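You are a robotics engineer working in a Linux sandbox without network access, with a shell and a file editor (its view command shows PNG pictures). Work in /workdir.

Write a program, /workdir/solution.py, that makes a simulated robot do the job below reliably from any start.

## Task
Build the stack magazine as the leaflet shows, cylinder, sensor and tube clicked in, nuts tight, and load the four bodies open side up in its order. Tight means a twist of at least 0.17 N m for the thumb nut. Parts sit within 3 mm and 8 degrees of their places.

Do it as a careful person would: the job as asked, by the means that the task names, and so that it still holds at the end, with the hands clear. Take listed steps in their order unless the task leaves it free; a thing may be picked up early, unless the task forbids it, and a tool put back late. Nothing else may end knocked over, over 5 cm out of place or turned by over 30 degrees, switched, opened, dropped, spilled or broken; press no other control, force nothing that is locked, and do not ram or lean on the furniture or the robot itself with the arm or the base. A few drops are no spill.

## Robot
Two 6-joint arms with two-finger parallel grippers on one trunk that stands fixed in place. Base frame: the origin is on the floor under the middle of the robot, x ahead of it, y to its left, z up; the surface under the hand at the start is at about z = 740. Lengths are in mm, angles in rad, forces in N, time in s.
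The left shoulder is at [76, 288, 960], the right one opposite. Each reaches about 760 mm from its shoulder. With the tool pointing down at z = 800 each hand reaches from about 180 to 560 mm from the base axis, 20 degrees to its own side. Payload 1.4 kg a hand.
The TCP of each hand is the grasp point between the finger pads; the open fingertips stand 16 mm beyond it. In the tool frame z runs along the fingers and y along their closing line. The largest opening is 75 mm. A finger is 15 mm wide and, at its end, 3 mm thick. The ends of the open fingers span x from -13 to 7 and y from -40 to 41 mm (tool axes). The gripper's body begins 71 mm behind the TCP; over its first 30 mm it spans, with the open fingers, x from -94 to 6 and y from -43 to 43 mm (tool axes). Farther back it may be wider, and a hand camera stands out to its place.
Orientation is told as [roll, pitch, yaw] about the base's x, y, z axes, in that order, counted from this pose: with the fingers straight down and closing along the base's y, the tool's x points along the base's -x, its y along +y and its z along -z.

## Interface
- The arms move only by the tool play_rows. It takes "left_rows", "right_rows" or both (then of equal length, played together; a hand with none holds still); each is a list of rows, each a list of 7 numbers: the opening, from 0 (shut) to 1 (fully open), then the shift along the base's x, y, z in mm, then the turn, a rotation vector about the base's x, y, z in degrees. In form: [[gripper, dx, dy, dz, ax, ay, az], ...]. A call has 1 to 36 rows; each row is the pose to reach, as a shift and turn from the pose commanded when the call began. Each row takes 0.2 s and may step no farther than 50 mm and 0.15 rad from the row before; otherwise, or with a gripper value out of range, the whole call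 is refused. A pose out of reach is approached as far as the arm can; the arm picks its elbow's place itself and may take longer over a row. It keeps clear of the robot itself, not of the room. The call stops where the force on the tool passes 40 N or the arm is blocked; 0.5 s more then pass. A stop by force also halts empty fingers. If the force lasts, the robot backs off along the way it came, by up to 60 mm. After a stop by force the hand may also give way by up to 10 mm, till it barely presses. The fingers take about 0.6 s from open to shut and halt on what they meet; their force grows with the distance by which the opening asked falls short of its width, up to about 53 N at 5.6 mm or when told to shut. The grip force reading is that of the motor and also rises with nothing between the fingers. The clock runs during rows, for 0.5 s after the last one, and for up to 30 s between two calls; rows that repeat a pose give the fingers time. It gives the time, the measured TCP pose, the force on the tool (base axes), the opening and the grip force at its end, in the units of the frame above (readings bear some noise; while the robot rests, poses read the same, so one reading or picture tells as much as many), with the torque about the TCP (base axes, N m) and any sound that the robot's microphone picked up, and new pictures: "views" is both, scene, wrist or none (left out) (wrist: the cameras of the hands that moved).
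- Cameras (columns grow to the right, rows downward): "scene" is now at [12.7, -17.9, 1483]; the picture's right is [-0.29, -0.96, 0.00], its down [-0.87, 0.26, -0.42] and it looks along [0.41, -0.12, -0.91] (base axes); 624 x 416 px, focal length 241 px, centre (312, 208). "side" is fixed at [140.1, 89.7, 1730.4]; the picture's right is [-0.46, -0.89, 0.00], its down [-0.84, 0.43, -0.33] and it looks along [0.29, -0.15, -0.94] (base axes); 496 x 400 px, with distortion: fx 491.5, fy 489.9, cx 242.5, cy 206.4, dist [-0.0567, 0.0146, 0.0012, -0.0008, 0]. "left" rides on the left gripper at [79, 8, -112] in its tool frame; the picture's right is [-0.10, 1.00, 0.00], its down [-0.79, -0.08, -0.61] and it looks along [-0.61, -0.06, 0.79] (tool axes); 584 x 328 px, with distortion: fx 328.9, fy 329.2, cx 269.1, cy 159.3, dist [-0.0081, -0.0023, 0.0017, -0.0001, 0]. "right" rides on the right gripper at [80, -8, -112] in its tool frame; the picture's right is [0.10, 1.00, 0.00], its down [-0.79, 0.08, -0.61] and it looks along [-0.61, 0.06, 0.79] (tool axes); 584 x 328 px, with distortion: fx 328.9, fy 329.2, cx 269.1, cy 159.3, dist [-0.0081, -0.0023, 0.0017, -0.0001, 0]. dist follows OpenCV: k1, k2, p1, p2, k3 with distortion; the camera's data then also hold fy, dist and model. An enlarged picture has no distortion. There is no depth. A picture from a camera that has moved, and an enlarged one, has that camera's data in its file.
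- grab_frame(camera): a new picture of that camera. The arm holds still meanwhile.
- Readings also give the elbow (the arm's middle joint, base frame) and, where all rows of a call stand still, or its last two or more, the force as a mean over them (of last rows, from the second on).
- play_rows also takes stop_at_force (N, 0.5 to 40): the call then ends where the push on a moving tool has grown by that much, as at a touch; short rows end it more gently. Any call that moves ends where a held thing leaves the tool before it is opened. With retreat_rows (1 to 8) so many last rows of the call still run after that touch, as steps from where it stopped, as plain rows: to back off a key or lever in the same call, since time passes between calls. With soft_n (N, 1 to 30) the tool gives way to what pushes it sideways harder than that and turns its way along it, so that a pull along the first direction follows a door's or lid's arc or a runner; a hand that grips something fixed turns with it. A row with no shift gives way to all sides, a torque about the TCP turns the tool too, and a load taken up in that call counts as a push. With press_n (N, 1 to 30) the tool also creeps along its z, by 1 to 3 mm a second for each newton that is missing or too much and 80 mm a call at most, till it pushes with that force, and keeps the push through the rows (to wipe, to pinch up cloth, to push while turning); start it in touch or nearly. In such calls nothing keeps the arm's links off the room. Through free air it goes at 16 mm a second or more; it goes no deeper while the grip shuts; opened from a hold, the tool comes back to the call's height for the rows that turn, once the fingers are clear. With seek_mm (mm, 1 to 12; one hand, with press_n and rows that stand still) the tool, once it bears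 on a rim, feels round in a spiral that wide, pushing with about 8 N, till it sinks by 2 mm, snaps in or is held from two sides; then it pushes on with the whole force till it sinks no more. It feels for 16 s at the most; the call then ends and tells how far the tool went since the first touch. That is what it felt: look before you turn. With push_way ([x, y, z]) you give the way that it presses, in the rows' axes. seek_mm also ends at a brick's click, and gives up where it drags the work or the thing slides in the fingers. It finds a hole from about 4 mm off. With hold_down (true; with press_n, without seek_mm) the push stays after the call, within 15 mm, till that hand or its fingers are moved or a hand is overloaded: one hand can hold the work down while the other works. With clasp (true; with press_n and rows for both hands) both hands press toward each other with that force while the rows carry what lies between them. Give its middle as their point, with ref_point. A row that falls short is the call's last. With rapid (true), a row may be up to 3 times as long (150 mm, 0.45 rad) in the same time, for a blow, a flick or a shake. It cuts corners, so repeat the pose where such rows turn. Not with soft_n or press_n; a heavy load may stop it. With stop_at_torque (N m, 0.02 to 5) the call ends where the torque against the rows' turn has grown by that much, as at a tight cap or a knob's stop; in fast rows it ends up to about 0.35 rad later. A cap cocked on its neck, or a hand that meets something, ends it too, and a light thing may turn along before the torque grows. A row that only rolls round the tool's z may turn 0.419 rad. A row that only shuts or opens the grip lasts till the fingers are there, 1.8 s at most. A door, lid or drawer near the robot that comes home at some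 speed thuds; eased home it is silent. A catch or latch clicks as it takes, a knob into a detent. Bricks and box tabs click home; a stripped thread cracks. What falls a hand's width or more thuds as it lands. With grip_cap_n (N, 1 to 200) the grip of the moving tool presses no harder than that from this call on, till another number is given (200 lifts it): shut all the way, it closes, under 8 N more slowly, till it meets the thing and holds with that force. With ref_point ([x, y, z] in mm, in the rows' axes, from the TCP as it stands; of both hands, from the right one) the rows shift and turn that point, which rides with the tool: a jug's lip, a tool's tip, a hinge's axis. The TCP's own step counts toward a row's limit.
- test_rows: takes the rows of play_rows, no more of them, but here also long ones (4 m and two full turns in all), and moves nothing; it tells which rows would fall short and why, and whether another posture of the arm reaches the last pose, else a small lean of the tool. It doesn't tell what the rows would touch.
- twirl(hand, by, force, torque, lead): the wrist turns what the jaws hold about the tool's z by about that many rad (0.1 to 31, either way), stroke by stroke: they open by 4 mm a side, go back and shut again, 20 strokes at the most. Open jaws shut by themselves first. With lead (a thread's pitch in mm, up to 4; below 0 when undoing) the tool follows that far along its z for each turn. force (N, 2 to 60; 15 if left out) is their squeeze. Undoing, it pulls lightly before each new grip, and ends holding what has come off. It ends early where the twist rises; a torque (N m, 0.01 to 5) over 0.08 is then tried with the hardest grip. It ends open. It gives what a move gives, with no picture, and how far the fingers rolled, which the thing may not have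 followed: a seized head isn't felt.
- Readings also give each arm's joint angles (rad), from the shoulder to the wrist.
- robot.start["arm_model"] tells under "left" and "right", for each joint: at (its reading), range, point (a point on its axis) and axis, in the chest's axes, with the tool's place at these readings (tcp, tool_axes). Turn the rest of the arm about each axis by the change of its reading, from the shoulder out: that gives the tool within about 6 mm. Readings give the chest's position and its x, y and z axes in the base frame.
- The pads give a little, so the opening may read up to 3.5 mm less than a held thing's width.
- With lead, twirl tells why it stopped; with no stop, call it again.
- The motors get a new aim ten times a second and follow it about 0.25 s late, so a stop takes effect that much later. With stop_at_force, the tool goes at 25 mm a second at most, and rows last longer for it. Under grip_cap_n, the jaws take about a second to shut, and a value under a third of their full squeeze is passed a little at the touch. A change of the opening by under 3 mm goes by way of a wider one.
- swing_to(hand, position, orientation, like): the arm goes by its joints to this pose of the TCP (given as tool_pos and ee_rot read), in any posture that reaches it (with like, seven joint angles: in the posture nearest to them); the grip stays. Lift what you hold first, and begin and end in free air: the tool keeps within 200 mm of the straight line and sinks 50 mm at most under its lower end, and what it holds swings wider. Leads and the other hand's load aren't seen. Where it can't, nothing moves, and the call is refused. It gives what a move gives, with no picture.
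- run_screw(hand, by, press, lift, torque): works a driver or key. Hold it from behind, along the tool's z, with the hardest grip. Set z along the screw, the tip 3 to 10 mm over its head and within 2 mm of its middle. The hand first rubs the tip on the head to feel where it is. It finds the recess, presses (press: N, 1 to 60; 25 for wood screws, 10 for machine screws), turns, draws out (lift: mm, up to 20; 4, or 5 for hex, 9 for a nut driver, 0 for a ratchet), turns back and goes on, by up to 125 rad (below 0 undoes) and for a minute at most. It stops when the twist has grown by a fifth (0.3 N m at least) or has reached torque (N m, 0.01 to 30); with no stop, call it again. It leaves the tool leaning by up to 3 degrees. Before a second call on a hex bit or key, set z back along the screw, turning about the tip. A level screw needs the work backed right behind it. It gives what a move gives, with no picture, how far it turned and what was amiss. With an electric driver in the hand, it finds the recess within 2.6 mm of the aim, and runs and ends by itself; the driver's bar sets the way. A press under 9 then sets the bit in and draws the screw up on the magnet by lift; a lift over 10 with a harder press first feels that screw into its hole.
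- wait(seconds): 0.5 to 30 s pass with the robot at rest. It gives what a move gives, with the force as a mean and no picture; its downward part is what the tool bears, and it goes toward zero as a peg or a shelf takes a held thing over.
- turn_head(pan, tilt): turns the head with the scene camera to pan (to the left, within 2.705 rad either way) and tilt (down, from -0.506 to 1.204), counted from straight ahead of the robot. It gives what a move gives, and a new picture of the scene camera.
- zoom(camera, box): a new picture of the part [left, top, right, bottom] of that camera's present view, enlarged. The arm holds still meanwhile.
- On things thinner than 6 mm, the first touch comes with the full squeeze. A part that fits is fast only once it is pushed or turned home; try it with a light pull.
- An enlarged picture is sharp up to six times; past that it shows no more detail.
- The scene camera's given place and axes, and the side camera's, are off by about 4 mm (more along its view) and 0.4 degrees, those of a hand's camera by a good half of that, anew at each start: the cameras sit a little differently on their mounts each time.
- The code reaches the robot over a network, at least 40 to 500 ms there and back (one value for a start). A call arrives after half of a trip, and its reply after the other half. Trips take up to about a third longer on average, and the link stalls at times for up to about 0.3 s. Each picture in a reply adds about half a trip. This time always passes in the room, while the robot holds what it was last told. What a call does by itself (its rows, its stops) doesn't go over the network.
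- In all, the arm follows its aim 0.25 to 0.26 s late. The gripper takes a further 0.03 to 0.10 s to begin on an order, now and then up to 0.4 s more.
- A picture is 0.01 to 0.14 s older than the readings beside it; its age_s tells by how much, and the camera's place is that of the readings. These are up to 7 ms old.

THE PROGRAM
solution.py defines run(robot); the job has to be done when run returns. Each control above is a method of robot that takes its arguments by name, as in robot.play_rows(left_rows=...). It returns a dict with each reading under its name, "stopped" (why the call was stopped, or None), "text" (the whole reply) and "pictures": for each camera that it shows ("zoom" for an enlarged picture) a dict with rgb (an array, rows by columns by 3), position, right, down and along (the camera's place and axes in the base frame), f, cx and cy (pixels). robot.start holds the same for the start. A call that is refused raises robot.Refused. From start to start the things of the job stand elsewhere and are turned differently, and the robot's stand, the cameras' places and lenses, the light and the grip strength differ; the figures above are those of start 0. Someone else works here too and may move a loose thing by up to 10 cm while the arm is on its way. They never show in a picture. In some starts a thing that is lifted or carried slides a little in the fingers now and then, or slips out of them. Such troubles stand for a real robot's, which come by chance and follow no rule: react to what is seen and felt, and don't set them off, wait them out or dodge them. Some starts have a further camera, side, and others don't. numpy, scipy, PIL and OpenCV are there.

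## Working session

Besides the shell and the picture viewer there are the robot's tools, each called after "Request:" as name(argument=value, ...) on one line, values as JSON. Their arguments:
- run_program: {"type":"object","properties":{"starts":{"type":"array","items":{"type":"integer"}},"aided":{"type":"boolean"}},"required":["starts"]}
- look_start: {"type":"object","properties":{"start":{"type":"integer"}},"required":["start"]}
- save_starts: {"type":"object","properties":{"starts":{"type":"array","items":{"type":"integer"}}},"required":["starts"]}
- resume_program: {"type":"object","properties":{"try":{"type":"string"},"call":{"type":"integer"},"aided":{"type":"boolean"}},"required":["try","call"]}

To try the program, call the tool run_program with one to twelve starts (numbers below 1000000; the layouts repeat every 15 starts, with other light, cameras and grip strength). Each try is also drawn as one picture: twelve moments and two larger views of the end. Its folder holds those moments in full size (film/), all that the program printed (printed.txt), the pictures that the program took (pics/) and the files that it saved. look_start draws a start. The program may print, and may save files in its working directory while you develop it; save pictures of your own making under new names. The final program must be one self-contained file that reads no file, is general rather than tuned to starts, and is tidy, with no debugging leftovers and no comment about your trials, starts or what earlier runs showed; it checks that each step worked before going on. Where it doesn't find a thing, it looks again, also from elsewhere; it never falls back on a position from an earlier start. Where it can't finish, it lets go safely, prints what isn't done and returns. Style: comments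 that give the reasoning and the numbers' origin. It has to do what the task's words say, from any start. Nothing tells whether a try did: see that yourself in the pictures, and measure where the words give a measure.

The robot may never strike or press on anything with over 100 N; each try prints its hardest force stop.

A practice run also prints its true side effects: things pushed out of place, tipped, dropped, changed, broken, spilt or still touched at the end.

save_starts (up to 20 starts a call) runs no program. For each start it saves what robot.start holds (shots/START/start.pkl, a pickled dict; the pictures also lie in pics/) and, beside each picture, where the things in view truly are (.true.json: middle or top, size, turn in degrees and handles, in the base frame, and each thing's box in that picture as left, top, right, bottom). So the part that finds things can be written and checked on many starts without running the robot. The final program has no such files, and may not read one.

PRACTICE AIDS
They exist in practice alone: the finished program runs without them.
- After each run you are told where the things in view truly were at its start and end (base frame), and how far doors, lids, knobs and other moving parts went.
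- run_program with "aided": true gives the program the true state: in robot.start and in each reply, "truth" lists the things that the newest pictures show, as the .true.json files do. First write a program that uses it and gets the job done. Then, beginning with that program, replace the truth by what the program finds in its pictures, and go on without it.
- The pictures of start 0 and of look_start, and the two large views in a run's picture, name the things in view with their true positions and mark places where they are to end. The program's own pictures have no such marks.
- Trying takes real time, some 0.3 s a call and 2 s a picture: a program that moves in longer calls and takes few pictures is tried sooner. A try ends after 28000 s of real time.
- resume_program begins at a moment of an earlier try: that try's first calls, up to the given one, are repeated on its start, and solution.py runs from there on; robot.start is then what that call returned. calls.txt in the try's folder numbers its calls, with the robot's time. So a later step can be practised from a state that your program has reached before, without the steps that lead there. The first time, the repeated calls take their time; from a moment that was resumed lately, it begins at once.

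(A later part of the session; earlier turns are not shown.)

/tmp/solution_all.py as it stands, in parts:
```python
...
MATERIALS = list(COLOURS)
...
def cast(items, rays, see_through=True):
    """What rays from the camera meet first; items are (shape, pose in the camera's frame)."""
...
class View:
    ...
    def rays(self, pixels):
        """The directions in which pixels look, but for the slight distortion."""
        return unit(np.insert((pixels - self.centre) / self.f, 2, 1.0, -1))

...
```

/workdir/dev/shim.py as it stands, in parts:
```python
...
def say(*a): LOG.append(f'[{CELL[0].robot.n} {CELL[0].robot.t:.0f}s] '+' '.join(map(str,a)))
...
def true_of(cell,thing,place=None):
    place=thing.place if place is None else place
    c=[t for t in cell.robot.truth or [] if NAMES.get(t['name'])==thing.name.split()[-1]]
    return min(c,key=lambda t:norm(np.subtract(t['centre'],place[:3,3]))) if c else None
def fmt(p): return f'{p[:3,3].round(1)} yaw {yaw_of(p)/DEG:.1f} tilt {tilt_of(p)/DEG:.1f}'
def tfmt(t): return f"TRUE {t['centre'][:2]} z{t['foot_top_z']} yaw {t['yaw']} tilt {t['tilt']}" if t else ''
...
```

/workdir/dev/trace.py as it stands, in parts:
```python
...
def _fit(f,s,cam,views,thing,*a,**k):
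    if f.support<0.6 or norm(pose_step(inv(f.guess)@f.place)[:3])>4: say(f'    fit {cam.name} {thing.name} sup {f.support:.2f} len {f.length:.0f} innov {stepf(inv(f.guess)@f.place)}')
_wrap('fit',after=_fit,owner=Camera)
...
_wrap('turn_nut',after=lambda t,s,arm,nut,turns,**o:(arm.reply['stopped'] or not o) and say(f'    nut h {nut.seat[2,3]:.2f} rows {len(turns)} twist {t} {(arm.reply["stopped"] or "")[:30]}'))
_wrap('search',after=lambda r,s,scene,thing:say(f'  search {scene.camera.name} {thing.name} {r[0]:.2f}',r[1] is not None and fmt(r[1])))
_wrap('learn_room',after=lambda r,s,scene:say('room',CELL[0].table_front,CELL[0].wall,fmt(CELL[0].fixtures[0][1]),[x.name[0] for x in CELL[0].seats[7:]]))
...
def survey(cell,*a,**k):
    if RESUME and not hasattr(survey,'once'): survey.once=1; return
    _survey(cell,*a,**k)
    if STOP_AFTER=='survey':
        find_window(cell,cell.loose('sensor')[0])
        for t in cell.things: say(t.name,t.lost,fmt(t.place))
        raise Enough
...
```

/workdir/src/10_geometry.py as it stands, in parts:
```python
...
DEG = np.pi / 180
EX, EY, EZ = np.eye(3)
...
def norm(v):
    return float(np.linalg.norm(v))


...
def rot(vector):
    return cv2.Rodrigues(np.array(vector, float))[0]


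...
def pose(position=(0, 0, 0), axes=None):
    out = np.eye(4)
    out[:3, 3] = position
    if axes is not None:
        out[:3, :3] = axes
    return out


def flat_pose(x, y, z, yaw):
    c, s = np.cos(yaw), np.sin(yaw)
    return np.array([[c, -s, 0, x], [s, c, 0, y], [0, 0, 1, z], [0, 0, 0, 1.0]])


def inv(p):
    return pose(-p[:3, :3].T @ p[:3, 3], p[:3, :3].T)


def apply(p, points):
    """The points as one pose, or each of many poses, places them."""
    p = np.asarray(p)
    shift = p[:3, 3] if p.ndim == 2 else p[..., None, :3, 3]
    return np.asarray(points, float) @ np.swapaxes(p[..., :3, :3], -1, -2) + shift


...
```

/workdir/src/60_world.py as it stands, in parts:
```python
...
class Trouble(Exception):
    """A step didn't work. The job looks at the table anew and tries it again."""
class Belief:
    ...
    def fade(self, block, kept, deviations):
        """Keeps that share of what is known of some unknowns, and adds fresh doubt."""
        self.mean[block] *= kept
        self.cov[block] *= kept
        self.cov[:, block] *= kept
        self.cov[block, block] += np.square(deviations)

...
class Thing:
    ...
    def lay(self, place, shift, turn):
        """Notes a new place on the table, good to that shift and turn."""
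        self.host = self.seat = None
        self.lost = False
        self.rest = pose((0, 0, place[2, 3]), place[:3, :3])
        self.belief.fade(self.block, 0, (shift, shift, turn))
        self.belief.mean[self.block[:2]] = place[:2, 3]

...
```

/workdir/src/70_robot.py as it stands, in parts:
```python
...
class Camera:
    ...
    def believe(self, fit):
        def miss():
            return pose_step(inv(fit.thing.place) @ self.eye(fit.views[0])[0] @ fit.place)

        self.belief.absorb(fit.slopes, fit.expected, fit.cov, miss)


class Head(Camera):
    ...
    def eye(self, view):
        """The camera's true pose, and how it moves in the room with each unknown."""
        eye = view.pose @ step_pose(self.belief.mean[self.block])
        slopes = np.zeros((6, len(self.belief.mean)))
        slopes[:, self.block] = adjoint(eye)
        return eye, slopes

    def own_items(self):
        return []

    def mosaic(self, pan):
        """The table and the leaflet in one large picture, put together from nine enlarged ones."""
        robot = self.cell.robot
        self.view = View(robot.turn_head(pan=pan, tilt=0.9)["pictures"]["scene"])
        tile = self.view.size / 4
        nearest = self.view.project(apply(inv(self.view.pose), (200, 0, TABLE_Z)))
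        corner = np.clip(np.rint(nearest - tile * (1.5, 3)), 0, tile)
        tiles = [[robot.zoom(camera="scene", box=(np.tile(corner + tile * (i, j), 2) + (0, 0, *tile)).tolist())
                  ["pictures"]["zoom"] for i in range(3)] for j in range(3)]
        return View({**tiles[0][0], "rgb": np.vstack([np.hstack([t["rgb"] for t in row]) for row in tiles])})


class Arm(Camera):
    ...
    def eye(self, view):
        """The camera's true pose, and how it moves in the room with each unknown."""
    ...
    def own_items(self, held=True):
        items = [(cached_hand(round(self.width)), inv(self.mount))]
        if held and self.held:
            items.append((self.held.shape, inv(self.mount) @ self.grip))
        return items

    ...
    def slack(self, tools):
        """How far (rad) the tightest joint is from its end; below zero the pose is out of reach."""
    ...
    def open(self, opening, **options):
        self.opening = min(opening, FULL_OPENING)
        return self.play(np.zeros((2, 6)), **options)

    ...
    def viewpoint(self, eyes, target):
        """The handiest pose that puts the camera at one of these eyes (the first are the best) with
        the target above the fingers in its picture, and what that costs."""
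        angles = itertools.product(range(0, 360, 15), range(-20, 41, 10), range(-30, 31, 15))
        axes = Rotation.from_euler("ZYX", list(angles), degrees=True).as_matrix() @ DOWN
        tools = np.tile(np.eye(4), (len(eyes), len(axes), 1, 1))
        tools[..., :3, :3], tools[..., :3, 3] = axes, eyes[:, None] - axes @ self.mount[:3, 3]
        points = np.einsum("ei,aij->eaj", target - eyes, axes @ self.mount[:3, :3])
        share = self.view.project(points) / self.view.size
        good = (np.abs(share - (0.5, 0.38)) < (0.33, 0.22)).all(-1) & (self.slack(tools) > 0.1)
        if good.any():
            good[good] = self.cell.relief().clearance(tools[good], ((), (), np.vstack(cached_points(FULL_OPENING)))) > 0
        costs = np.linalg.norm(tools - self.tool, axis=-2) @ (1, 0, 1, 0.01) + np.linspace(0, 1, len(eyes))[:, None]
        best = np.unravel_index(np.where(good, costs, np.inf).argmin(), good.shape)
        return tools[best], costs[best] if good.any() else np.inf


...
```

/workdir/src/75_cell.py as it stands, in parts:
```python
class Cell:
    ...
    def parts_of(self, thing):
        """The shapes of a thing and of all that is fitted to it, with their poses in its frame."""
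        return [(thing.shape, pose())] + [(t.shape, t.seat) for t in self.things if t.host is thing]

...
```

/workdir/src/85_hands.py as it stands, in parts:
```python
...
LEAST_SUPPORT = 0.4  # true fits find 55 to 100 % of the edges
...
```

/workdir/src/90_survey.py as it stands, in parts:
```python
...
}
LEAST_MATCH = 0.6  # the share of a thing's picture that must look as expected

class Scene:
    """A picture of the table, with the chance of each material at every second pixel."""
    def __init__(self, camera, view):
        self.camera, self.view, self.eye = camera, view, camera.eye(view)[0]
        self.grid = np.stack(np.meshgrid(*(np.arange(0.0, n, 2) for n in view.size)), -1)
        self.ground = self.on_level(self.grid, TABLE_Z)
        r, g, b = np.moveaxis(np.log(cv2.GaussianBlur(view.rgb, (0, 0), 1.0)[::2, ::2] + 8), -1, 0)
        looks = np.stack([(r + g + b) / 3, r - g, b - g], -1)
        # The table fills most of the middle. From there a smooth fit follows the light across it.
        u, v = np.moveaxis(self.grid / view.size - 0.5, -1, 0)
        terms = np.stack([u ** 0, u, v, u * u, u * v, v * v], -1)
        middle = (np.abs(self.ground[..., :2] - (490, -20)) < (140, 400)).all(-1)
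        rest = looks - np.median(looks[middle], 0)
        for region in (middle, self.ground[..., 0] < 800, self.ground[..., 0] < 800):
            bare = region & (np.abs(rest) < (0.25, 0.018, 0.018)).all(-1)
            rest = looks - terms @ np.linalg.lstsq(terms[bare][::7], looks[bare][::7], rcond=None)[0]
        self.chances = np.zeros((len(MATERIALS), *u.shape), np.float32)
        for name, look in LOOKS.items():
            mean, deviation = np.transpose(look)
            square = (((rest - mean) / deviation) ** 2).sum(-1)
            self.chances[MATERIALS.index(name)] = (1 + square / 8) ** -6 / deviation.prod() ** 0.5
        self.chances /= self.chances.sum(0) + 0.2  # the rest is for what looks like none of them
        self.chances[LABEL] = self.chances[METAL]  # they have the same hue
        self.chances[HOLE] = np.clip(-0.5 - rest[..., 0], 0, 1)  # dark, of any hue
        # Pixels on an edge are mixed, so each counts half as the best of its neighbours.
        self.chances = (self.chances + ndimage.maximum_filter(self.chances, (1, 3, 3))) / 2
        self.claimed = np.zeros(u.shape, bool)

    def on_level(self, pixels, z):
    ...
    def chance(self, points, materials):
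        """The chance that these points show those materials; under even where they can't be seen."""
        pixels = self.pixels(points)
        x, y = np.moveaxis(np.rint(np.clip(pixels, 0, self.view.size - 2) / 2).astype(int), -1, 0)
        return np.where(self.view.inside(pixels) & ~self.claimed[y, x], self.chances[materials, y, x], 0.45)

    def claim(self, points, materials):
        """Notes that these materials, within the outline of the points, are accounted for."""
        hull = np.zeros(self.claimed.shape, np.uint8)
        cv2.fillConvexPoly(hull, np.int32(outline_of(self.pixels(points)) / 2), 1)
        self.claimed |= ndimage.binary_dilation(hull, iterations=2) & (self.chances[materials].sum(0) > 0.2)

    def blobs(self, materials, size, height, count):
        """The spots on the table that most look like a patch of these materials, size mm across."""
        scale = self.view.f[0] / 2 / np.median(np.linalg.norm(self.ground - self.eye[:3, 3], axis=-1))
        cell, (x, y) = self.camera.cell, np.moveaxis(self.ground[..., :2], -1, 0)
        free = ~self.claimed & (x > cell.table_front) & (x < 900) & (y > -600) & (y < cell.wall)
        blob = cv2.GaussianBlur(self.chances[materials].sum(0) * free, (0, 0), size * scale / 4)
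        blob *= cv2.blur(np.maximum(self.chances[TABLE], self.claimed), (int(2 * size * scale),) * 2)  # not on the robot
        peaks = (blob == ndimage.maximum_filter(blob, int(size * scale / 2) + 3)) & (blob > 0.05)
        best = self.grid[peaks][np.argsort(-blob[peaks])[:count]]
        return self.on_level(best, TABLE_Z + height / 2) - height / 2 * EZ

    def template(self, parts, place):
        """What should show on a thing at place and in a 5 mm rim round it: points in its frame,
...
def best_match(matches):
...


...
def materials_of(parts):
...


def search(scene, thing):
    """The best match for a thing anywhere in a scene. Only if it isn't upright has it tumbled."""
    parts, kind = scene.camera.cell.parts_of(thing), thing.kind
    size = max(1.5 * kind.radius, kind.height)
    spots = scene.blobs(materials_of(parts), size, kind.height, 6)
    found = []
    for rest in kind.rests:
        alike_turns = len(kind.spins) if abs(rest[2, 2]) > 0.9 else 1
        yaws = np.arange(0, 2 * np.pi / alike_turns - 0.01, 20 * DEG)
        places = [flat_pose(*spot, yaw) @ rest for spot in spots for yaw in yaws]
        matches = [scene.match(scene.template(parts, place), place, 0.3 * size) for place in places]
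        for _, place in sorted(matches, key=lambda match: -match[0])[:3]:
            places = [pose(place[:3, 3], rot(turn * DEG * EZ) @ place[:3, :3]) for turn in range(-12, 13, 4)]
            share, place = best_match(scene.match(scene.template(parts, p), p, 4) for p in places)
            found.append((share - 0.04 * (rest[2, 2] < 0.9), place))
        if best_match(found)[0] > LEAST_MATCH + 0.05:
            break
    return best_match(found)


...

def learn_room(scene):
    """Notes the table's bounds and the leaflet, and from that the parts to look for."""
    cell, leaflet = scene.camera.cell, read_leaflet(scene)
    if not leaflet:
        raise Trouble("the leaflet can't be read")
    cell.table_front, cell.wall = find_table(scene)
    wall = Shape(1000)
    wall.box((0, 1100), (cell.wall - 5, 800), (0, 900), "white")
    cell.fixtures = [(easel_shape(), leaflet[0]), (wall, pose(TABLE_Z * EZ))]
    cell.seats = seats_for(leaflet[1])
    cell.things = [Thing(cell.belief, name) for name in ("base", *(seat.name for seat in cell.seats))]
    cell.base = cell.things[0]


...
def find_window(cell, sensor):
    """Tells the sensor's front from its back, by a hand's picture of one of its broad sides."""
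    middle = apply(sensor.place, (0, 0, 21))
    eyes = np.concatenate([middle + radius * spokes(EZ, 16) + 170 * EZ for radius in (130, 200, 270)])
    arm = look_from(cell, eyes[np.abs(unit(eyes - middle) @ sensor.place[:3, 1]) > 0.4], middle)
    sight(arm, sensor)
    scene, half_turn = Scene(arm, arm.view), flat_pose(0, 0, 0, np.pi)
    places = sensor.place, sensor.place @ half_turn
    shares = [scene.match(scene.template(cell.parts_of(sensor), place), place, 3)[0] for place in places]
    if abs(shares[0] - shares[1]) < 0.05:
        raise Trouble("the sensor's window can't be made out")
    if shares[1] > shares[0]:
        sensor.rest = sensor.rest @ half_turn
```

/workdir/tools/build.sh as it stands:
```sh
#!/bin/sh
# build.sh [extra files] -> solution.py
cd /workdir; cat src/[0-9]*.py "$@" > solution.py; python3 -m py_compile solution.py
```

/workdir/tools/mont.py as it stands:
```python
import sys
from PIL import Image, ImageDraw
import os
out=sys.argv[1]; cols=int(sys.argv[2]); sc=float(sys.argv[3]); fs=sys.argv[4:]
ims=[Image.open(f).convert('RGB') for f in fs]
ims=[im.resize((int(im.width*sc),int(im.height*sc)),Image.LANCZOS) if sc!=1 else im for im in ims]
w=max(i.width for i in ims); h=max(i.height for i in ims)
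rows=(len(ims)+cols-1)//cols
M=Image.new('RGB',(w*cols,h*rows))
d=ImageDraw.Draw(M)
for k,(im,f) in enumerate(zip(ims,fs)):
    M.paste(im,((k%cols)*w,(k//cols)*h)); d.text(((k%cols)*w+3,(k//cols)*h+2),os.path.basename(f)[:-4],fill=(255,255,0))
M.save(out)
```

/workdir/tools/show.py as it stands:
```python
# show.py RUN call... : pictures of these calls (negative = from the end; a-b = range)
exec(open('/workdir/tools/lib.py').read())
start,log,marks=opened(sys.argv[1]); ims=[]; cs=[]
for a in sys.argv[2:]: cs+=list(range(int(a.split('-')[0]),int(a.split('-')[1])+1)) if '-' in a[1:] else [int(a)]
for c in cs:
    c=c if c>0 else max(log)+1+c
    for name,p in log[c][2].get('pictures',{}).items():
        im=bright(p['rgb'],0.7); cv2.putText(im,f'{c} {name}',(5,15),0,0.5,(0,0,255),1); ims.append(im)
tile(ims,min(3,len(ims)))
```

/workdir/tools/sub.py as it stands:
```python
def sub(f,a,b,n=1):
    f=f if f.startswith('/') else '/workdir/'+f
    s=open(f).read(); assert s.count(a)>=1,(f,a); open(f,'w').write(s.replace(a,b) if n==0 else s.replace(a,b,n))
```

```bash
cd /workdir; export OMP_NUM_THREADS=1; head -42 runs/029_start30/trace.txt | cut -c1-170; echo; head -50 runs/029_start39/trace.txt | cut -c1-170
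```

```text
[0 0s] fingers True [0.2 0.8 1.8] [-0.1 -0.  -0.1]
[0 0s] fingers True [-0.6 -1.4 -1.1] [0.1 0.1 0.3]
[12 7s] room 238 500 [654.2  45.8 740. ] yaw -92.8 tilt 0.0 ['p', 'y', 't', 'p']
[12 7s]   search scene base 0.91 [513.4  22.7 740. ] yaw -100.0 tilt 0.0
[12 7s]   search scene bridge 0.93 [353.8 146.6 740. ] yaw 164.0 tilt 0.0
[12 7s]   search scene cylinder 0.80 [333.5  16.7 740. ] yaw 28.0 tilt 0.0
[12 7s]     fit scene cylinder sup 0.59 len 116 innov [-1.6  1.3 -0. ] [-0.  -0.   1.8]
[12 7s]   search scene pusher 0.88 [535.3 229.5 740. ] yaw -128.0 tilt 0.0
[12 7s]     fit scene pusher sup 0.82 len 39 innov [ 2.9 -4.1 -0. ] [-0.  -0.   4.2]
[12 7s]   search scene tube 0.87 [ 522.8 -225.1  740. ] yaw 0.0 tilt 0.0
[12 7s]   search scene purple body 0.81 [ 329.9 -195.6  740. ] yaw 0.0 tilt 0.0
[12 7s]   search scene yellow body 0.72 [ 269.4 -100.7  740. ] yaw -12.0 tilt 0.0
[12 7s]   search scene teal body 0.90 [ 352.4 -305.7  740. ] yaw 4.0 tilt 0.0
[12 7s]   search scene purple body 0.81 [ 356.  -108.3  740. ] yaw -4.0 tilt 0.0
[12 7s]   search scene sensor 0.71 [252.3 141.  740. ] yaw -44.0 tilt 0.0
[12 7s]   search scene nut 0.92 [ 493.5 -297.6  740. ] yaw -4.0 tilt 0.0
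[12 7s]   search scene nut 0.92 [ 530.1 -348.4  740. ] yaw 0.0 tilt 0.0
[12 7s]     fit scene nut sup 0.97 len 75 innov [-3.2  2.9 -0.1] [ 0.   0.  -7.5]
[13 27s]     fit left base sup 0.97 len 676 innov [8.7 2.2 0.9] [-0.1 -2.6  0.4]
[17 49s]     fit right base sup 0.95 len 678 innov [-19.9  10.5  12. ] [ 3.5  2.6 -1.8]
[21 70s]     fit left sensor sup 0.81 len 122 innov [-3.3  0.2 -4.2] [0.  0.4 0.2]
[21 70s] !!!!! TROUBLE the sensor's window can't be made out < run work survey new find_window
[34 77s]   search scene base 0.91 [510.9  22.3 740. ] yaw -100.0 tilt 0.0
[34 77s]   search scene bridge 0.94 [351.7 145.8 740. ] yaw 164.0 tilt 0.0
[34 77s]   search scene cylinder 0.79 [331.9  15.7 740. ] yaw 28.0 tilt 0.0
[34 77s]   search scene pusher 0.88 [532.3 229.3 740. ] yaw -124.0 tilt 0.0
[34 77s]   search scene tube 0.88 [ 520.6 -225.5  740. ] yaw 8.0 tilt 0.0
[34 77s]   search scene purple body 0.82 [ 328.1 -195.2  740. ] yaw 12.0 tilt 0.0
[34 77s]   search scene yellow body 0.73 [ 266.9 -100.   740. ] yaw 4.0 tilt 0.0
[34 77s]   search scene teal body 0.89 [ 350.1 -304.2  740. ] yaw 0.0 tilt 0.0
[34 77s]   search scene purple body 0.82 [ 353.6 -108.2  740. ] yaw -8.0 tilt 0.0
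[34 77s]   search scene sensor 0.72 [251.3 140.7 740. ] yaw -48.0 tilt 0.0
[34 77s]   search scene nut 0.92 [ 489.5 -296.5  740. ] yaw 0.0 tilt 0.0
[34 77s]   search scene nut 0.91 [ 525.9 -346.7  740. ] yaw -12.0 tilt 0.0
[35 94s] !!!!! TROUBLE the sensor's window can't be made out < run work survey new find_window
[48 101s]   search scene base 0.90 [510.   24.5 740. ] yaw -104.0 tilt 0.0
[48 101s]     fit scene base sup 0.50 len 710 innov [ 0.3  2.4 -0. ] [0.  0.  1.8]
[48 101s]   search scene bridge 0.94 [351.5 146.8 740. ] yaw 164.0 tilt 0.0
[48 101s]   search scene cylinder 0.81 [331.7  17.3 740. ] yaw 32.0 tilt 0.0
[48 101s]     fit scene cylinder sup 0.49 len 95 innov [ 0.2  0.7 -0. ] [-0. -0. -1.]
[48 101s]   search scene pusher 0.88 [532.3 230.8 740. ] yaw -124.0 tilt 0.0
[48 101s]   search scene tube 0.87 [ 519.5 -224.   740. ] yaw 0.0 tilt 0.0

[0 0s] fingers True [-1.   1.9 -0.8] [-0.1 -0.1 -0. ]
[0 0s] fingers True [-1.9  0.9 -5.1] [ 0.1 -0.   0.1]
[12 7s] room 340 500 [782.7 -16.  740. ] yaw -94.3 tilt 0.0 ['p', 'y', 't', 'p']
[12 7s]   search scene base 0.87 [645.4  48.3 740. ] yaw -84.0 tilt 0.0
[12 7s]     fit scene base sup 0.94 len 1258 innov [-0.6 -4.   5.4] [ 0.5 -0.1 -1.2]
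[12 7s]   search scene bridge 0.93 [440.9  23.5 740. ] yaw 48.0 tilt 0.0
[12 7s]     fit scene bridge sup 0.99 len 479 innov [-4.4  4.4 -0.5] [-0.1 -0.  -2. ]
[12 7s]   search scene cylinder 0.79 [639.9 268.4 740. ] yaw -8.0 tilt 0.0
[12 7s]     fit scene cylinder sup 0.65 len 94 innov [-10.   -2.8  -0. ] [-0.  -0.  -0.9]
[12 7s]   search scene pusher 0.87 [491.7 141.5 740. ] yaw -124.0 tilt 0.0
[12 7s]     fit scene pusher sup 0.80 len 39 innov [ 5.3 -8.4  0.1] [-0.   0.   4.4]
[12 7s]   search scene tube 0.79 [ 600.9 -147.5  740. ] yaw 4.0 tilt 0.0
[12 7s]     fit scene tube sup 0.93 len 190 innov [-6.3  1.7 -0.2] [ 0.  -0.1  1.1]
[12 7s]   search scene purple body 0.84 [ 522.6 -219.3  740. ] yaw 12.0 tilt 0.0
[12 7s]     fit scene purple body sup 0.87 len 203 innov [-7.3  3.3 -0. ] [ 0.   0.  -0.8]
[12 7s]   search scene yellow body 0.71 [554.5 236.6 760. ] yaw 116.0 tilt 90.0
[12 7s]     fit scene yellow body sup 0.45 len 49 innov [-0.   8.5  5. ] [ 0.6 -0.   0. ]
[12 7s]   search scene teal body 0.90 [ 424.8 -124.8  740. ] yaw 8.0 tilt 0.0
[12 7s]     fit scene teal body sup 0.78 len 197 innov [-6.1  1.8  0. ] [ 0.   0.  -0.5]
[12 7s]   search scene purple body 0.84 [ 450.6 -352.6  740. ] yaw -12.0 tilt 0.0
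[12 7s]     fit scene purple body sup 0.93 len 222 innov [-7.2  0.4 -0.1] [ 0.   0.  -0.3]
[12 7s]   search scene sensor 0.62 [ 697.5 -143.9  751.7] yaw 108.0 tilt 90.0
[12 7s]     fit scene sensor sup 0.37 len 41 innov [-0.   8.  -1.8] [-4. -0. -0.]
[12 7s]   search scene nut 0.91 [ 481.6 -156.7  740. ] yaw 0.0 tilt 0.0
[12 7s]     fit scene nut sup 0.85 len 68 innov [-7.2  0.4 -0. ] [ 0.   0.  -9.2]
[12 7s]   search scene nut 0.91 [ 388.8 -219.8  740. ] yaw 12.0 tilt 0.0
[12 7s]     fit scene nut sup 0.83 len 67 innov [-5.6  1.8 -0.1] [ 0.  0. -6.]
[13 33s]     fit left base sup 0.94 len 1000 innov [-8.9 -8.1 -9.6] [-3.1  0.7  2.3]
[17 56s]     fit right base sup 0.88 len 838 innov [-8.  -7.7  2.4] [-1.1  2.6 -0.1]
[21 77s]   search left sensor 0.51 [530.2 248.5 751.7] yaw 132.0 tilt 90.0
[22 87s]   search left sensor 0.48 [673.5 146.3 748.3] yaw 172.0 tilt 90.0
[23 98s]   search left sensor 0.66 [ 673.7 -149.3  740. ] yaw 24.0 tilt 0.0
[23 98s]     fit left sensor sup 0.40 len 46 innov [-9.6  2.9  1.8] [-0.1 -0.1  2.9]
[24 102s]   search left sensor 0.52 [ 599.1 -123.8  740. ] yaw -40.0 tilt 0.0
[26 121s]   search right sensor 0.56 [ 649.3 -175.5  751.7] yaw 180.0 tilt 90.0
[27 132s]   search right sensor 0.62 [ 664.  -178.   751.7] yaw 8.0 tilt 90.0
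[27 132s]     fit right sensor sup 0.40 len 33 innov [-0.  3. -1.] [ 6.8 -0.   0. ]
[28 145s]     fit right sensor sup 0.15 len 23 innov [ 0.4  1.6 -4. ] [-0.3  0.1  0. ]
[28 145s]     fit right sensor sup 0.09 len 7 innov [-0.7 15.8  7.5] [-2.8 -0.   0.1]
[28 145s] !!!!! TROUBLE the sensor isn't where it was expected < work survey new find_window sight
[41 156s]   search scene base 0.87 [636.   47.7 740. ] yaw -84.0 tilt 0.0
[41 156s]   search scene bridge 0.92 [435.5  22.2 740. ] yaw 44.0 tilt 0.0
[41 156s]   search scene cylinder 0.79 [631.4 265.9 740. ] yaw -8.0 tilt 0.0
[41 156s]   search scene pusher 0.86 [486.5 139.8 740. ] yaw -124.0 tilt 0.0
[41 156s]   search scene tube 0.80 [ 593.5 -147.6  740. ] yaw -12.0 tilt 0.0
[41 156s]   search scene purple body 0.85 [ 516.6 -219.   740. ] yaw -12.0 tilt 0.0
[41 156s]   search scene yellow body 0.67 [ 681.2 -160.4  740. ] yaw 8.0 tilt 0.0
[41 156s]   search scene teal body 0.90 [ 419.8 -125.   740. ] yaw -8.0 tilt 0.0
[41 156s]   search scene purple body 0.84 [ 443.2 -351.1  740. ] yaw 8.0 tilt 0.0
[41 156s]   search scene sensor 0.68 [545.4 245.4 740. ] yaw 36.0 tilt 0.0
```

```bash
cd /workdir; export OMP_NUM_THREADS=1; python3 tools/show.py 029_start30 21 35 49; cp /tmp/a.png /tmp/b.png;  python3 tools/show.py 029_start39 21-27 42; python3 tools/mont.py /tmp/c.png 1 1 /tmp/b.png /tmp/a.png 2>&1 | tail -1; python3 -c "
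import cv2,numpy as np
cv2.imwrite('/tmp/a.png',np.vstack([cv2.imread('/tmp/b.png'),cv2.imread('/tmp/a.png')]))"
```

```text
(no output)
```

View /tmp/a.png

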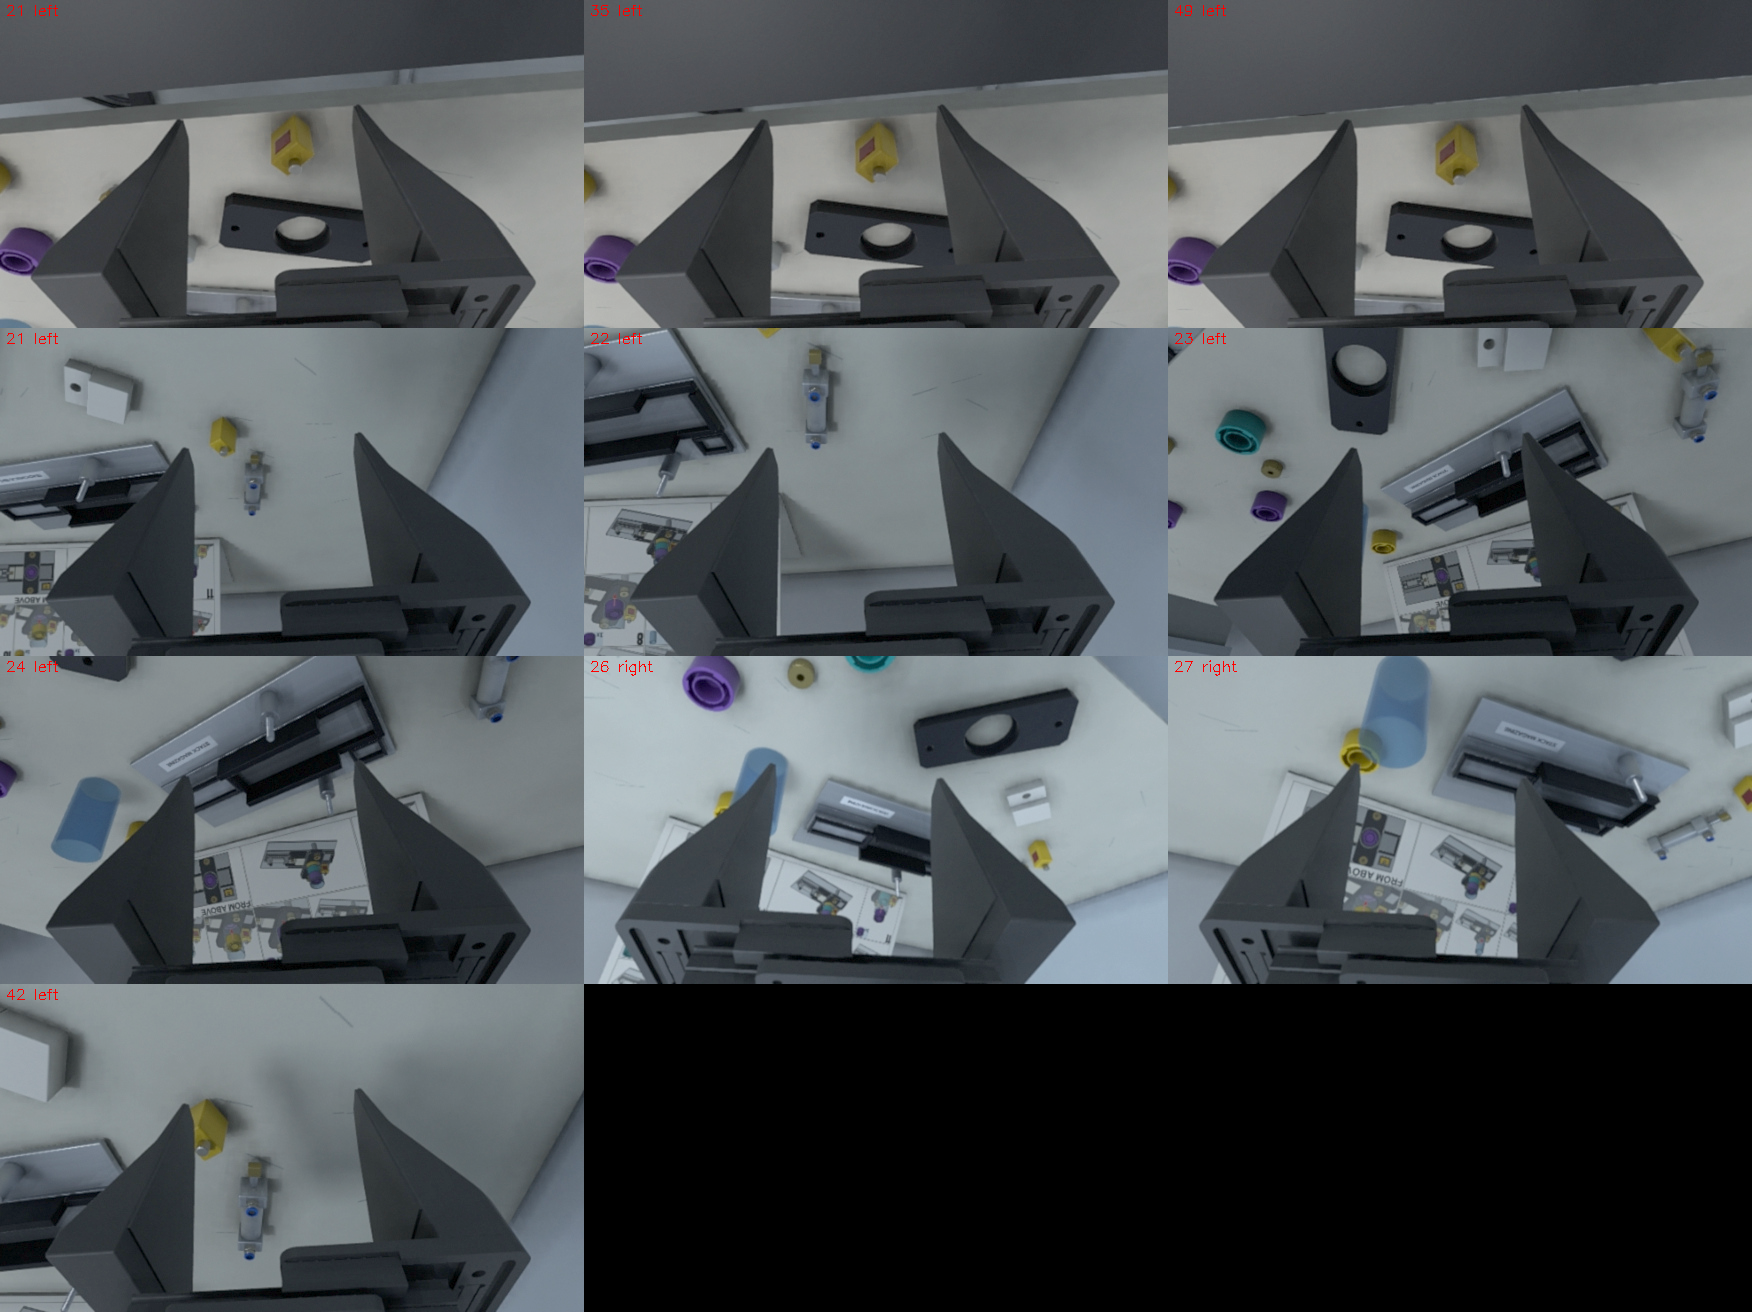

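```bash
cd /workdir; export OMP_NUM_THREADS=1; python3 - <<'E'
exec(open('/workdir/tools/sub.py').read())
f='src/90_survey.py'
sub(f,'''        middle = (np.abs(self.ground[..., :2] - (490, -20)) < (140, 400)).all(-1)
        rest = looks - np.median(looks[middle], 0)
        for region in (middle, self.ground[..., 0] < 800, self.ground[..., 0] < 800):
            bare = region & (np.abs(rest) < (0.25, 0.018, 0.018)).all(-1)
''','''        self.claimed = np.isfinite(cast(camera.own_items(), view.rays(self.grid).reshape(-1, 3))[0]).reshape(u.shape)
        x, y = np.moveaxis(self.ground[..., :2], -1, 0)
        middle = ~self.claimed & (x > (camera.cell.table_front or 350)) & (x < 640) & (np.abs(y) < 400)
        if middle.mean() < 0.02:
            raise Trouble("the picture shows too little of the table")
        rest = looks - np.median(looks[middle], 0)
        for region in (middle, x < 800, x < 800):
            bare = region & ~self.claimed & (np.abs(rest) < (0.25, 0.018, 0.018)).all(-1)
''')
sub(f,'''        self.claimed = np.zeros(u.shape, bool)
''','')
s=open(f).read(); a=s.index('def search(scene, thing):'); b=s.index('def learn_room')
s=s[:a]+'''def search(scene, thing, rest):
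    """The best match for a thing in that attitude anywhere in a scene: its share and its pose."""
    parts, kind = scene.camera.cell.parts_of(thing), thing.kind
    size = max(1.5 * kind.radius, kind.height)
    yaws = np.arange(0, 2 * np.pi / (len(kind.spins) if abs(rest[2, 2]) > 0.9 else 1) - 0.01, 20 * DEG)
    places = [flat_pose(*spot, yaw) @ rest for spot in scene.blobs(materials_of(parts), size, kind.height, 5) for yaw in yaws]
    matches = sorted((scene.match(scene.template(parts, place), place, 0.3 * size) for place in places), key=lambda m: -m[0])
    places = [pose(place[:3, 3], rot(turn * DEG * EZ) @ place[:3, :3]) for _, place in matches[:3] for turn in range(-12, 13, 4)]
    return best_match(scene.match(scene.template(parts, place), place, 4) for place in places)


def locate(scene, thing, matches):
    """Measures a thing at the best of these matches, if its edges bear that out too."""
    fits = []
    for share, place in matches:
        if share > LEAST_MATCH:
            # The place is as unsure as the camera's own, but in this picture it is right to a few mm.
            thing.lay(place, 25, 15 * DEG)
            fit = scene.camera.fit([scene.view], thing, doubt=7)
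            if fit.support > LEAST_SUPPORT:
                fits.append((share + fit.support / 2 - 0.08 * (place[2, 2] < 0.9), place, fit))
    thing.lost = True
    if fits:
        _, place, fit = best_match(fits)
        thing.lay(place, 25, 15 * DEG)
        scene.camera.believe(fit)
        scene.claim_thing(thing)


def locate_lost(scene):
    """Seeks the lost things in a scene. Large ones come first, as they hold likenesses of small
    ones. Those that match less well when upright come last, and may have tumbled."""
    cell = scene.camera.cell
    scene.claim(apply(cell.fixtures[0][1], cell.fixtures[0][0].corners), np.arange(1, len(MATERIALS)))
    unsure = []
    for thing in sorted((t for t in cell.things if not t.host), key=lambda t: (t.lost, -t.kind.radius)):
        if not thing.lost:
            scene.claim_thing(thing)
            continue
        match = search(scene, thing, pose())
        locate(scene, thing, [match] if match[0] > SURE_MATCH or thing is cell.base else [])
        unsure += [(match[0], thing)] * thing.lost
    for _, thing in sorted(unsure, key=lambda pair: -pair[0]):
        locate(scene, thing, [search(scene, thing, rest) for rest in thing.kind.rests])


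'''+s[b:]
open(f,'w').write(s)
sub(f,'''LEAST_MATCH = 0.6  # the share of a thing's picture that must look as expected''','''LEAST_MATCH, SURE_MATCH = 0.6, 0.78  # shares of a thing's picture that look as expected''')
sub(f,'''    def blobs(self''','''    def claim_thing(self, thing):
        parts = self.camera.cell.parts_of(thing)
        self.claim(np.concatenate([apply(thing.place @ p, shape.corners) for shape, p in parts]), materials_of(parts))

    def blobs(self''')
s=open(f).read(); a=s.index('    scene, half_turn = Scene'); s=s[:a]+'''    side = np.sign(apply(inv(sensor.place), arm.eye(arm.view)[0][:3, 3])[1])
    points = apply(sensor.place, [(x, 8 * side, z) for x in (-3, 0, 3) for z in (20, 23, 26)])
    red, yellow = Scene(arm, arm.view).chance(points, [[MATERIALS.index("red")], [MATERIALS.index("yellow")]]).mean(1)
    if abs(red - yellow) < 0.3:
        raise Trouble("the sensor's window can't be made out")
    if (red > yellow) == (side > 0):
        sensor.rest = sensor.rest @ flat_pose(0, 0, 0, np.pi)
'''
open(f,'w').write(s)
f='src/70_robot.py'
sub(f,'''        tile = self.view.size / 4
''','''        self.belief.fade(self.block, 1, [1.5] * 3 + [0.15 * DEG] * 3)  # the neck doesn't repeat exactly
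        tile = self.view.size / 4
''')
sub(f,'''        good = (np.abs(share - (0.5, 0.38)) < (0.33, 0.22)).all(-1) & (self.slack(tools) > 0.1)''','''        good = (np.abs(share - (0.47, 0.24)) < (0.3, 0.1)).all(-1) & (self.slack(tools) > 0.1)''')
sub('dev/trace.py',"lambda r,s,scene,thing:say(f'  search {scene.camera.name} {thing.name} {r[0]:.2f}',r[1] is not None and fmt(r[1]))","lambda r,s,scene,thing,rest:r[0]>0.55 and say(f'  search {scene.camera.name} {thing.name} {r[0]:.2f}',fmt(r[1]))")
sub('dev/trace.py',"if f.support<0.6 or norm(","if f.support<0.6 or cam.name!='scene' and norm(")
sub('dev/trace.py',"say(t.name,t.lost,fmt(t.place))","say('  =',t.name,'LOST'*t.lost,fmt(t.place),tfmt(true_of(cell,t)))")
E
tools/build.sh dev/shim.py dev/trace.py
```

```text
(no output)
```

Request:
run_program(starts=[30,39], aided=true)

```text
start 30: the program ran to its end; ended at 472 s after 181 calls; force stops 0; side effects: none; picture: runs/030_start30/film.png
truly, at the start (base frame, mm): magazine base middle [515.0, 23.0, 771.0], turned -102.0 degrees; pusher block middle [536.0, 229.0, 751.0], turned -124.0 degrees; tube bridge middle [356.0, 146.0, 747.0], turned 164.0 degrees; wide-bore cylinder body middle [357.0, -107.0, 752.0], turned -95.0 degrees; wide-bore cylinder body middle [270.0, -98.0, 752.0], turned 69.0 degrees; wide-bore cylinder body middle [352.0, -302.0, 752.0], turned -130.0 degrees; wide-bore cylinder body middle [330.0, -193.0, 752.0], turned 10.0 degrees; feed cylinder middle [336.0, 17.0, 756.0], turned 29.0 degrees; light sensor middle [256.0, 142.0, 761.0], turned -49.0 degrees; thumb nut middle [527.0, -345.0, 746.0], turned -159.0 degrees; thumb nut middle [491.0, -295.0, 746.0], turned 17.0 degrees; stack tube middle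 [521.0, -224.0, 782.0], turned 147.0 degrees
truly, at the end (base frame, mm): magazine base middle [399.0, 20.0, 771.0], turned -47.0 degrees; pusher block middle [401.0, 17.0, 763.0], turned -47.0 degrees; tube bridge middle [346.0, 329.0, 747.0], turned -80.0 degrees; wide-bore cylinder body middle [357.0, -107.0, 752.0], turned -95.0 degrees; wide-bore cylinder body middle [270.0, -98.0, 752.0], turned 69.0 degrees; wide-bore cylinder body middle [352.0, -302.0, 752.0], turned -130.0 degrees; wide-bore cylinder body middle [330.0, -193.0, 752.0], turned 10.0 degrees; feed cylinder middle [442.0, -27.0, 774.0], turned -47.0 degrees; light sensor middle [256.0, 142.0, 761.0], turned -49.0 degrees; thumb nut middle [527.0, -345.0, 746.0], turned -159.0 degrees; thumb nut middle [491.0, -295.0, 746.0], turned 17.0 degrees; stack tube middle [521.0, -224.0, 782.0], turned 147.0 degrees
Trouble: the base isn't where it was expected.
Trouble: the pusher isn't where it was expected.
Trouble: the left arm was held up (short of its goal).
Trouble: the left arm was held up (short of its goal).
Trouble: the left arm was held up (short of its goal).
Trouble: the left arm was held up (short of its goal).
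Trouble: the left arm was held up (short of its goal).
Trouble: the left arm was held up (short of its goal).
Not done: sensor, bridge, nut, nut, tube, purple body, yellow body, teal body, purple body
calls 181 t 471.9

start 39: the program ran to its end; ended at 1536 s after 478 calls; force stops 0; side effects: none; picture: runs/030_start39/film.png
truly, at the start (base frame, mm): magazine base middle [633.0, 49.0, 771.0], turned -85.0 degrees; pusher block middle [480.0, 141.0, 751.0], turned -119.0 degrees; tube bridge middle [432.0, 22.0, 747.0], turned -134.0 degrees; wide-bore cylinder body middle [514.0, -218.0, 752.0], turned -138.0 degrees; wide-bore cylinder body middle [677.0, -159.0, 752.0], turned 76.0 degrees; wide-bore cylinder body middle [417.0, -124.0, 752.0], turned -90.0 degrees; wide-bore cylinder body middle [443.0, -351.0, 752.0], turned 81.0 degrees; feed cylinder middle [626.0, 265.0, 756.0], turned -9.0 degrees; light sensor middle [541.0, 245.0, 761.0], turned 28.0 degrees; thumb nut middle [381.0, -219.0, 746.0], turned -29.0 degrees; thumb nut middle [472.0, -156.0, 746.0], turned -3.0 degrees; stack tube middle [592.0, -146.0, 782.0], turned 140.0 degrees
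truly, at the end (base frame, mm): magazine base middle [422.0, 51.0, 771.0], turned -84.0 degrees; pusher block middle [423.0, 47.0, 763.0], turned -84.0 degrees; tube bridge middle [417.0, 96.0, 785.0], turned -84.0 degrees; wide-bore cylinder body middle [417.0, 96.0, 839.0], turned -99.0 degrees; wide-bore cylinder body middle [416.0, 97.0, 789.0], turned 111.0 degrees; wide-bore cylinder body middle [417.0, 97.0, 814.0], turned -82.0 degrees; wide-bore cylinder body middle [417.0, 95.0, 764.0], turned 133.0 degrees; feed cylinder middle [428.0, -13.0, 774.0], turned -85.0 degrees; light sensor middle [458.0, 154.0, 769.0], turned -84.0 degrees; thumb nut middle [475.0, 102.0, 798.0], turned 123.0 degrees; thumb nut middle [360.0, 90.0, 798.0], turned -164.0 degrees; stack tube middle [417.0, 96.0, 824.0], turned -56.0 degrees
Trouble: the base isn't where it was expected.
Trouble: the base isn't where it was expected.
Trouble: the sensor is out of reach.
Trouble: row 1 steps farther than a row can; nothing moved.
The stack magazine is built and loaded.
calls 477 t 1535.7
```

```bash
cd /workdir; cp solution.py old/sol_030.py; grep -v 'search scene\|fit scene' runs/030_start30/trace.txt | cut -c1-190 | head -64
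```

```text
[0 0s] fingers True [0.2 0.8 1.8] [-0.1 -0.  -0.1]
[0 0s] fingers True [-0.6 -1.4 -1.1] [0.1 0.1 0.3]
[12 7s] room 238 500 [654.   46.4 740. ] yaw -92.8 tilt 0.0 ['p', 'y', 't', 'p']
[13 32s]     fit left base sup 0.96 len 709 innov [9.1 2.1 1.3] [-0.1 -2.6  0.4]
[17 53s]     fit right base sup 0.93 len 685 innov [-19.    9.6  11.9] [ 3.5  2.7 -1.7]
[19 64s] -- drag base:l lean 0/0 w16 cost 12.7 from [510.  24.] to [383.  30.] -44 base [510.4  23.8 740. ] yaw -101.3 tilt 0.0 TRUE [515.0, 23.0] z[740.0, 803.0] yaw -102.0 tilt 0
[19 64s] -- aside cylinder:r lean 0/0 w22 cost 3.8 from [331.  17.] to [ 288. -420.] -60
[23 88s]   took cylinder in 4 w 21.2 gf 52.8
[25 95s]     held cylinder d1 sup 0.59 [ 0.3 -0.  -0.3] [-0.  -0.4 -0.2] w 21.1
[28 100s] -- drag base:l lean 0/0 w16 cost 8.8 from [509.  23.] to [382.  29.] -44 base [509.2  22.7 740. ] yaw -101.3 tilt 0.0 TRUE [515.0, 23.0] z[740.0, 803.0] yaw -102.0 tilt 0
[28 100s] -- aside bridge:l lean 0/0 w56 cost 3.6 from [350. 146.] to [338. 330.] -80
[32 117s]   took bridge in 4 w 56.1 gf 52.8
[34 123s]     held bridge d1 sup 0.99 [ 0.5  0.  -0.7] [ 0.  -0.3 -0.4] w 56.1
[37 128s] -- drag base:l lean 0/0 w16 cost 4.9 from [509.  22.] to [382.  29.] -44 base [509.3  22.4 740. ] yaw -101.3 tilt 0.0 TRUE [515.0, 23.0] z[740.0, 803.0] yaw -102.0 tilt 0
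[40 143s]   took base in 3 w 15.4 gf 52.6
[45 155s]     fit left base sup 0.97 len 338 innov [-0.5 -5.3  0.8] [-0.1 -0.  -7. ]
[45 155s] -- drag base:l lean 0/0 w16 cost 4.0 from [445.  33.] to [390.  23.] -39 base [445.5  33.1 740. ] yaw -66.6 tilt 0.0 TRUE [451.0, 33.0] z[740.0, 803.0] yaw -67.0 tilt 0
[49 169s]   took base in 4 w 15.8 gf 52.9
[53 178s]     fit left base sup 0.26 len 139 innov [ 5.5 -8.1  0.3] [ 0.  -0.1 -2.7]
[53 178s]     fit left base sup 0.26 len 140 innov [ 5.8 -7.5  0.2] [ 0.  -0.  -2.8]
[53 178s] !!!!! TROUBLE the base isn't where it was expected < run work bring_base drag sight
[66 188s] -- drag None base [394.8  18.4 740. ] yaw -46.9 tilt 0.0 TRUE [399.0, 20.0] z[740.0, 803.0] yaw -47.0 tilt 0
[66 188s] ===== pusher:l lean 5/5 w33 cost 0.5 from [531. 228.] to [397.  17.] -47
[67 212s]     fit left pusher sup 0.04 len 2 innov [ 2.4 -0.1  0. ] [-0. -0. -0.]
[67 212s]     fit left pusher sup 0.09 len 4 innov [ 13.6 -14.2  -0. ] [-0.  -0.  -0.4]
[67 212s] !!!!! TROUBLE the pusher isn't where it was expected < work fill new take sight
[80 221s] -- drag None base [392.9  21.3 740. ] yaw -46.9 tilt 0.0 TRUE [399.0, 20.0] z[740.0, 803.0] yaw -47.0 tilt 0
[80 221s] ===== pusher:l lean 0/0 w33 cost 0.3 from [483. 184.] to [395.  19.] -47
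[85 255s]   took pusher in 5 w 32.0 gf 53.2
[87 260s]     held pusher d1 sup 0.98 [ 0.2 -0.  -0.2] [-0.1 -0.5  0.2] w 32.0
[89 268s]     lined in 2 [-0.2  0.  -0.8] [-0.   0.2 -0.3]
[91 274s]     at [ 1.  -0.3 -0. ] [-0.4 -0.2  0.1] F [0.4, 1.2, 9.2]
[94 280s]   seated [ 1.5 -0.6  0.3] [-0.3 -0.2  0.1] 0.99 TRUE [401.0, 17.0] z[752.0, 774.0] yaw -47.0 tilt 0
[94 280s] ===== cylinder:r lean 0/0 w22 cost 0.2 from [ 296. -425.] to [437. -28.] -47
[96 287s]     fit right cylinder sup 0.53 len 38 innov [-7.2 -3.9 -0.6] [-0.   0.2  0. ]
[98 291s]   took cylinder in 4 w 21.1 gf 53.0
[100 297s]     held cylinder d1 sup 0.67 [-0.1 -0.1 -0.1] [ 0.1 -0.1 -0.3] w 21.1
[102 305s]     lined in 2 [ 0.2  0.5 -0.8] [-0.2 -0.   0. ]
[104 310s]    ~ snap 
[104 310s]     at [-0.1  0.1  1. ] [-0.2  0.4 -0.1] F [-1.7, -0.7, 6.9]
[106 313s]   seated [-0.2 -0.2 -0.1] [-0.4  0.1  0.3] 0.60 TRUE [442.0, -27.0] z[758.0, 790.0] yaw -47.0 tilt 0
[108 321s] !!!!! TROUBLE the left arm was held up (short of its goal) < find_window look_from travel follow play_poses
[121 329s] -- drag None base [390.7  17.9 740. ] yaw -47.3 tilt 0.0 TRUE [399.0, 20.0] z[740.0, 803.0] yaw -47.0 tilt 0
[122 349s] !!!!! TROUBLE the left arm was held up (short of its goal) < find_window look_from travel follow play_poses
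[135 357s] -- drag None base [391.1  21.6 740. ] yaw -47.3 tilt 0.0 TRUE [399.0, 20.0] z[740.0, 803.0] yaw -47.0 tilt 0
[136 378s] !!!!! TROUBLE the left arm was held up (short of its goal) < find_window look_from travel follow play_poses
[149 386s] -- drag None base [392.   18.9 740. ] yaw -47.3 tilt 0.0 TRUE [399.0, 20.0] z[740.0, 803.0] yaw -47.0 tilt 0
[150 407s] !!!!! TROUBLE the left arm was held up (short of its goal) < find_window look_from travel follow play_poses
[163 414s] -- drag None base [391.6  17.3 740. ] yaw -47.3 tilt 0.0 TRUE [399.0, 20.0] z[740.0, 803.0] yaw -47.0 tilt 0
[164 438s] !!!!! TROUBLE the left arm was held up (short of its goal) < find_window look_from travel follow play_poses
[177 446s] -- drag None base [391.4  21.2 740. ] yaw -47.3 tilt 0.0 TRUE [399.0, 20.0] z[740.0, 803.0] yaw -47.0 tilt 0
[178 466s] !!!!! TROUBLE the left arm was held up (short of its goal) < find_window look_from travel follow play_poses
```

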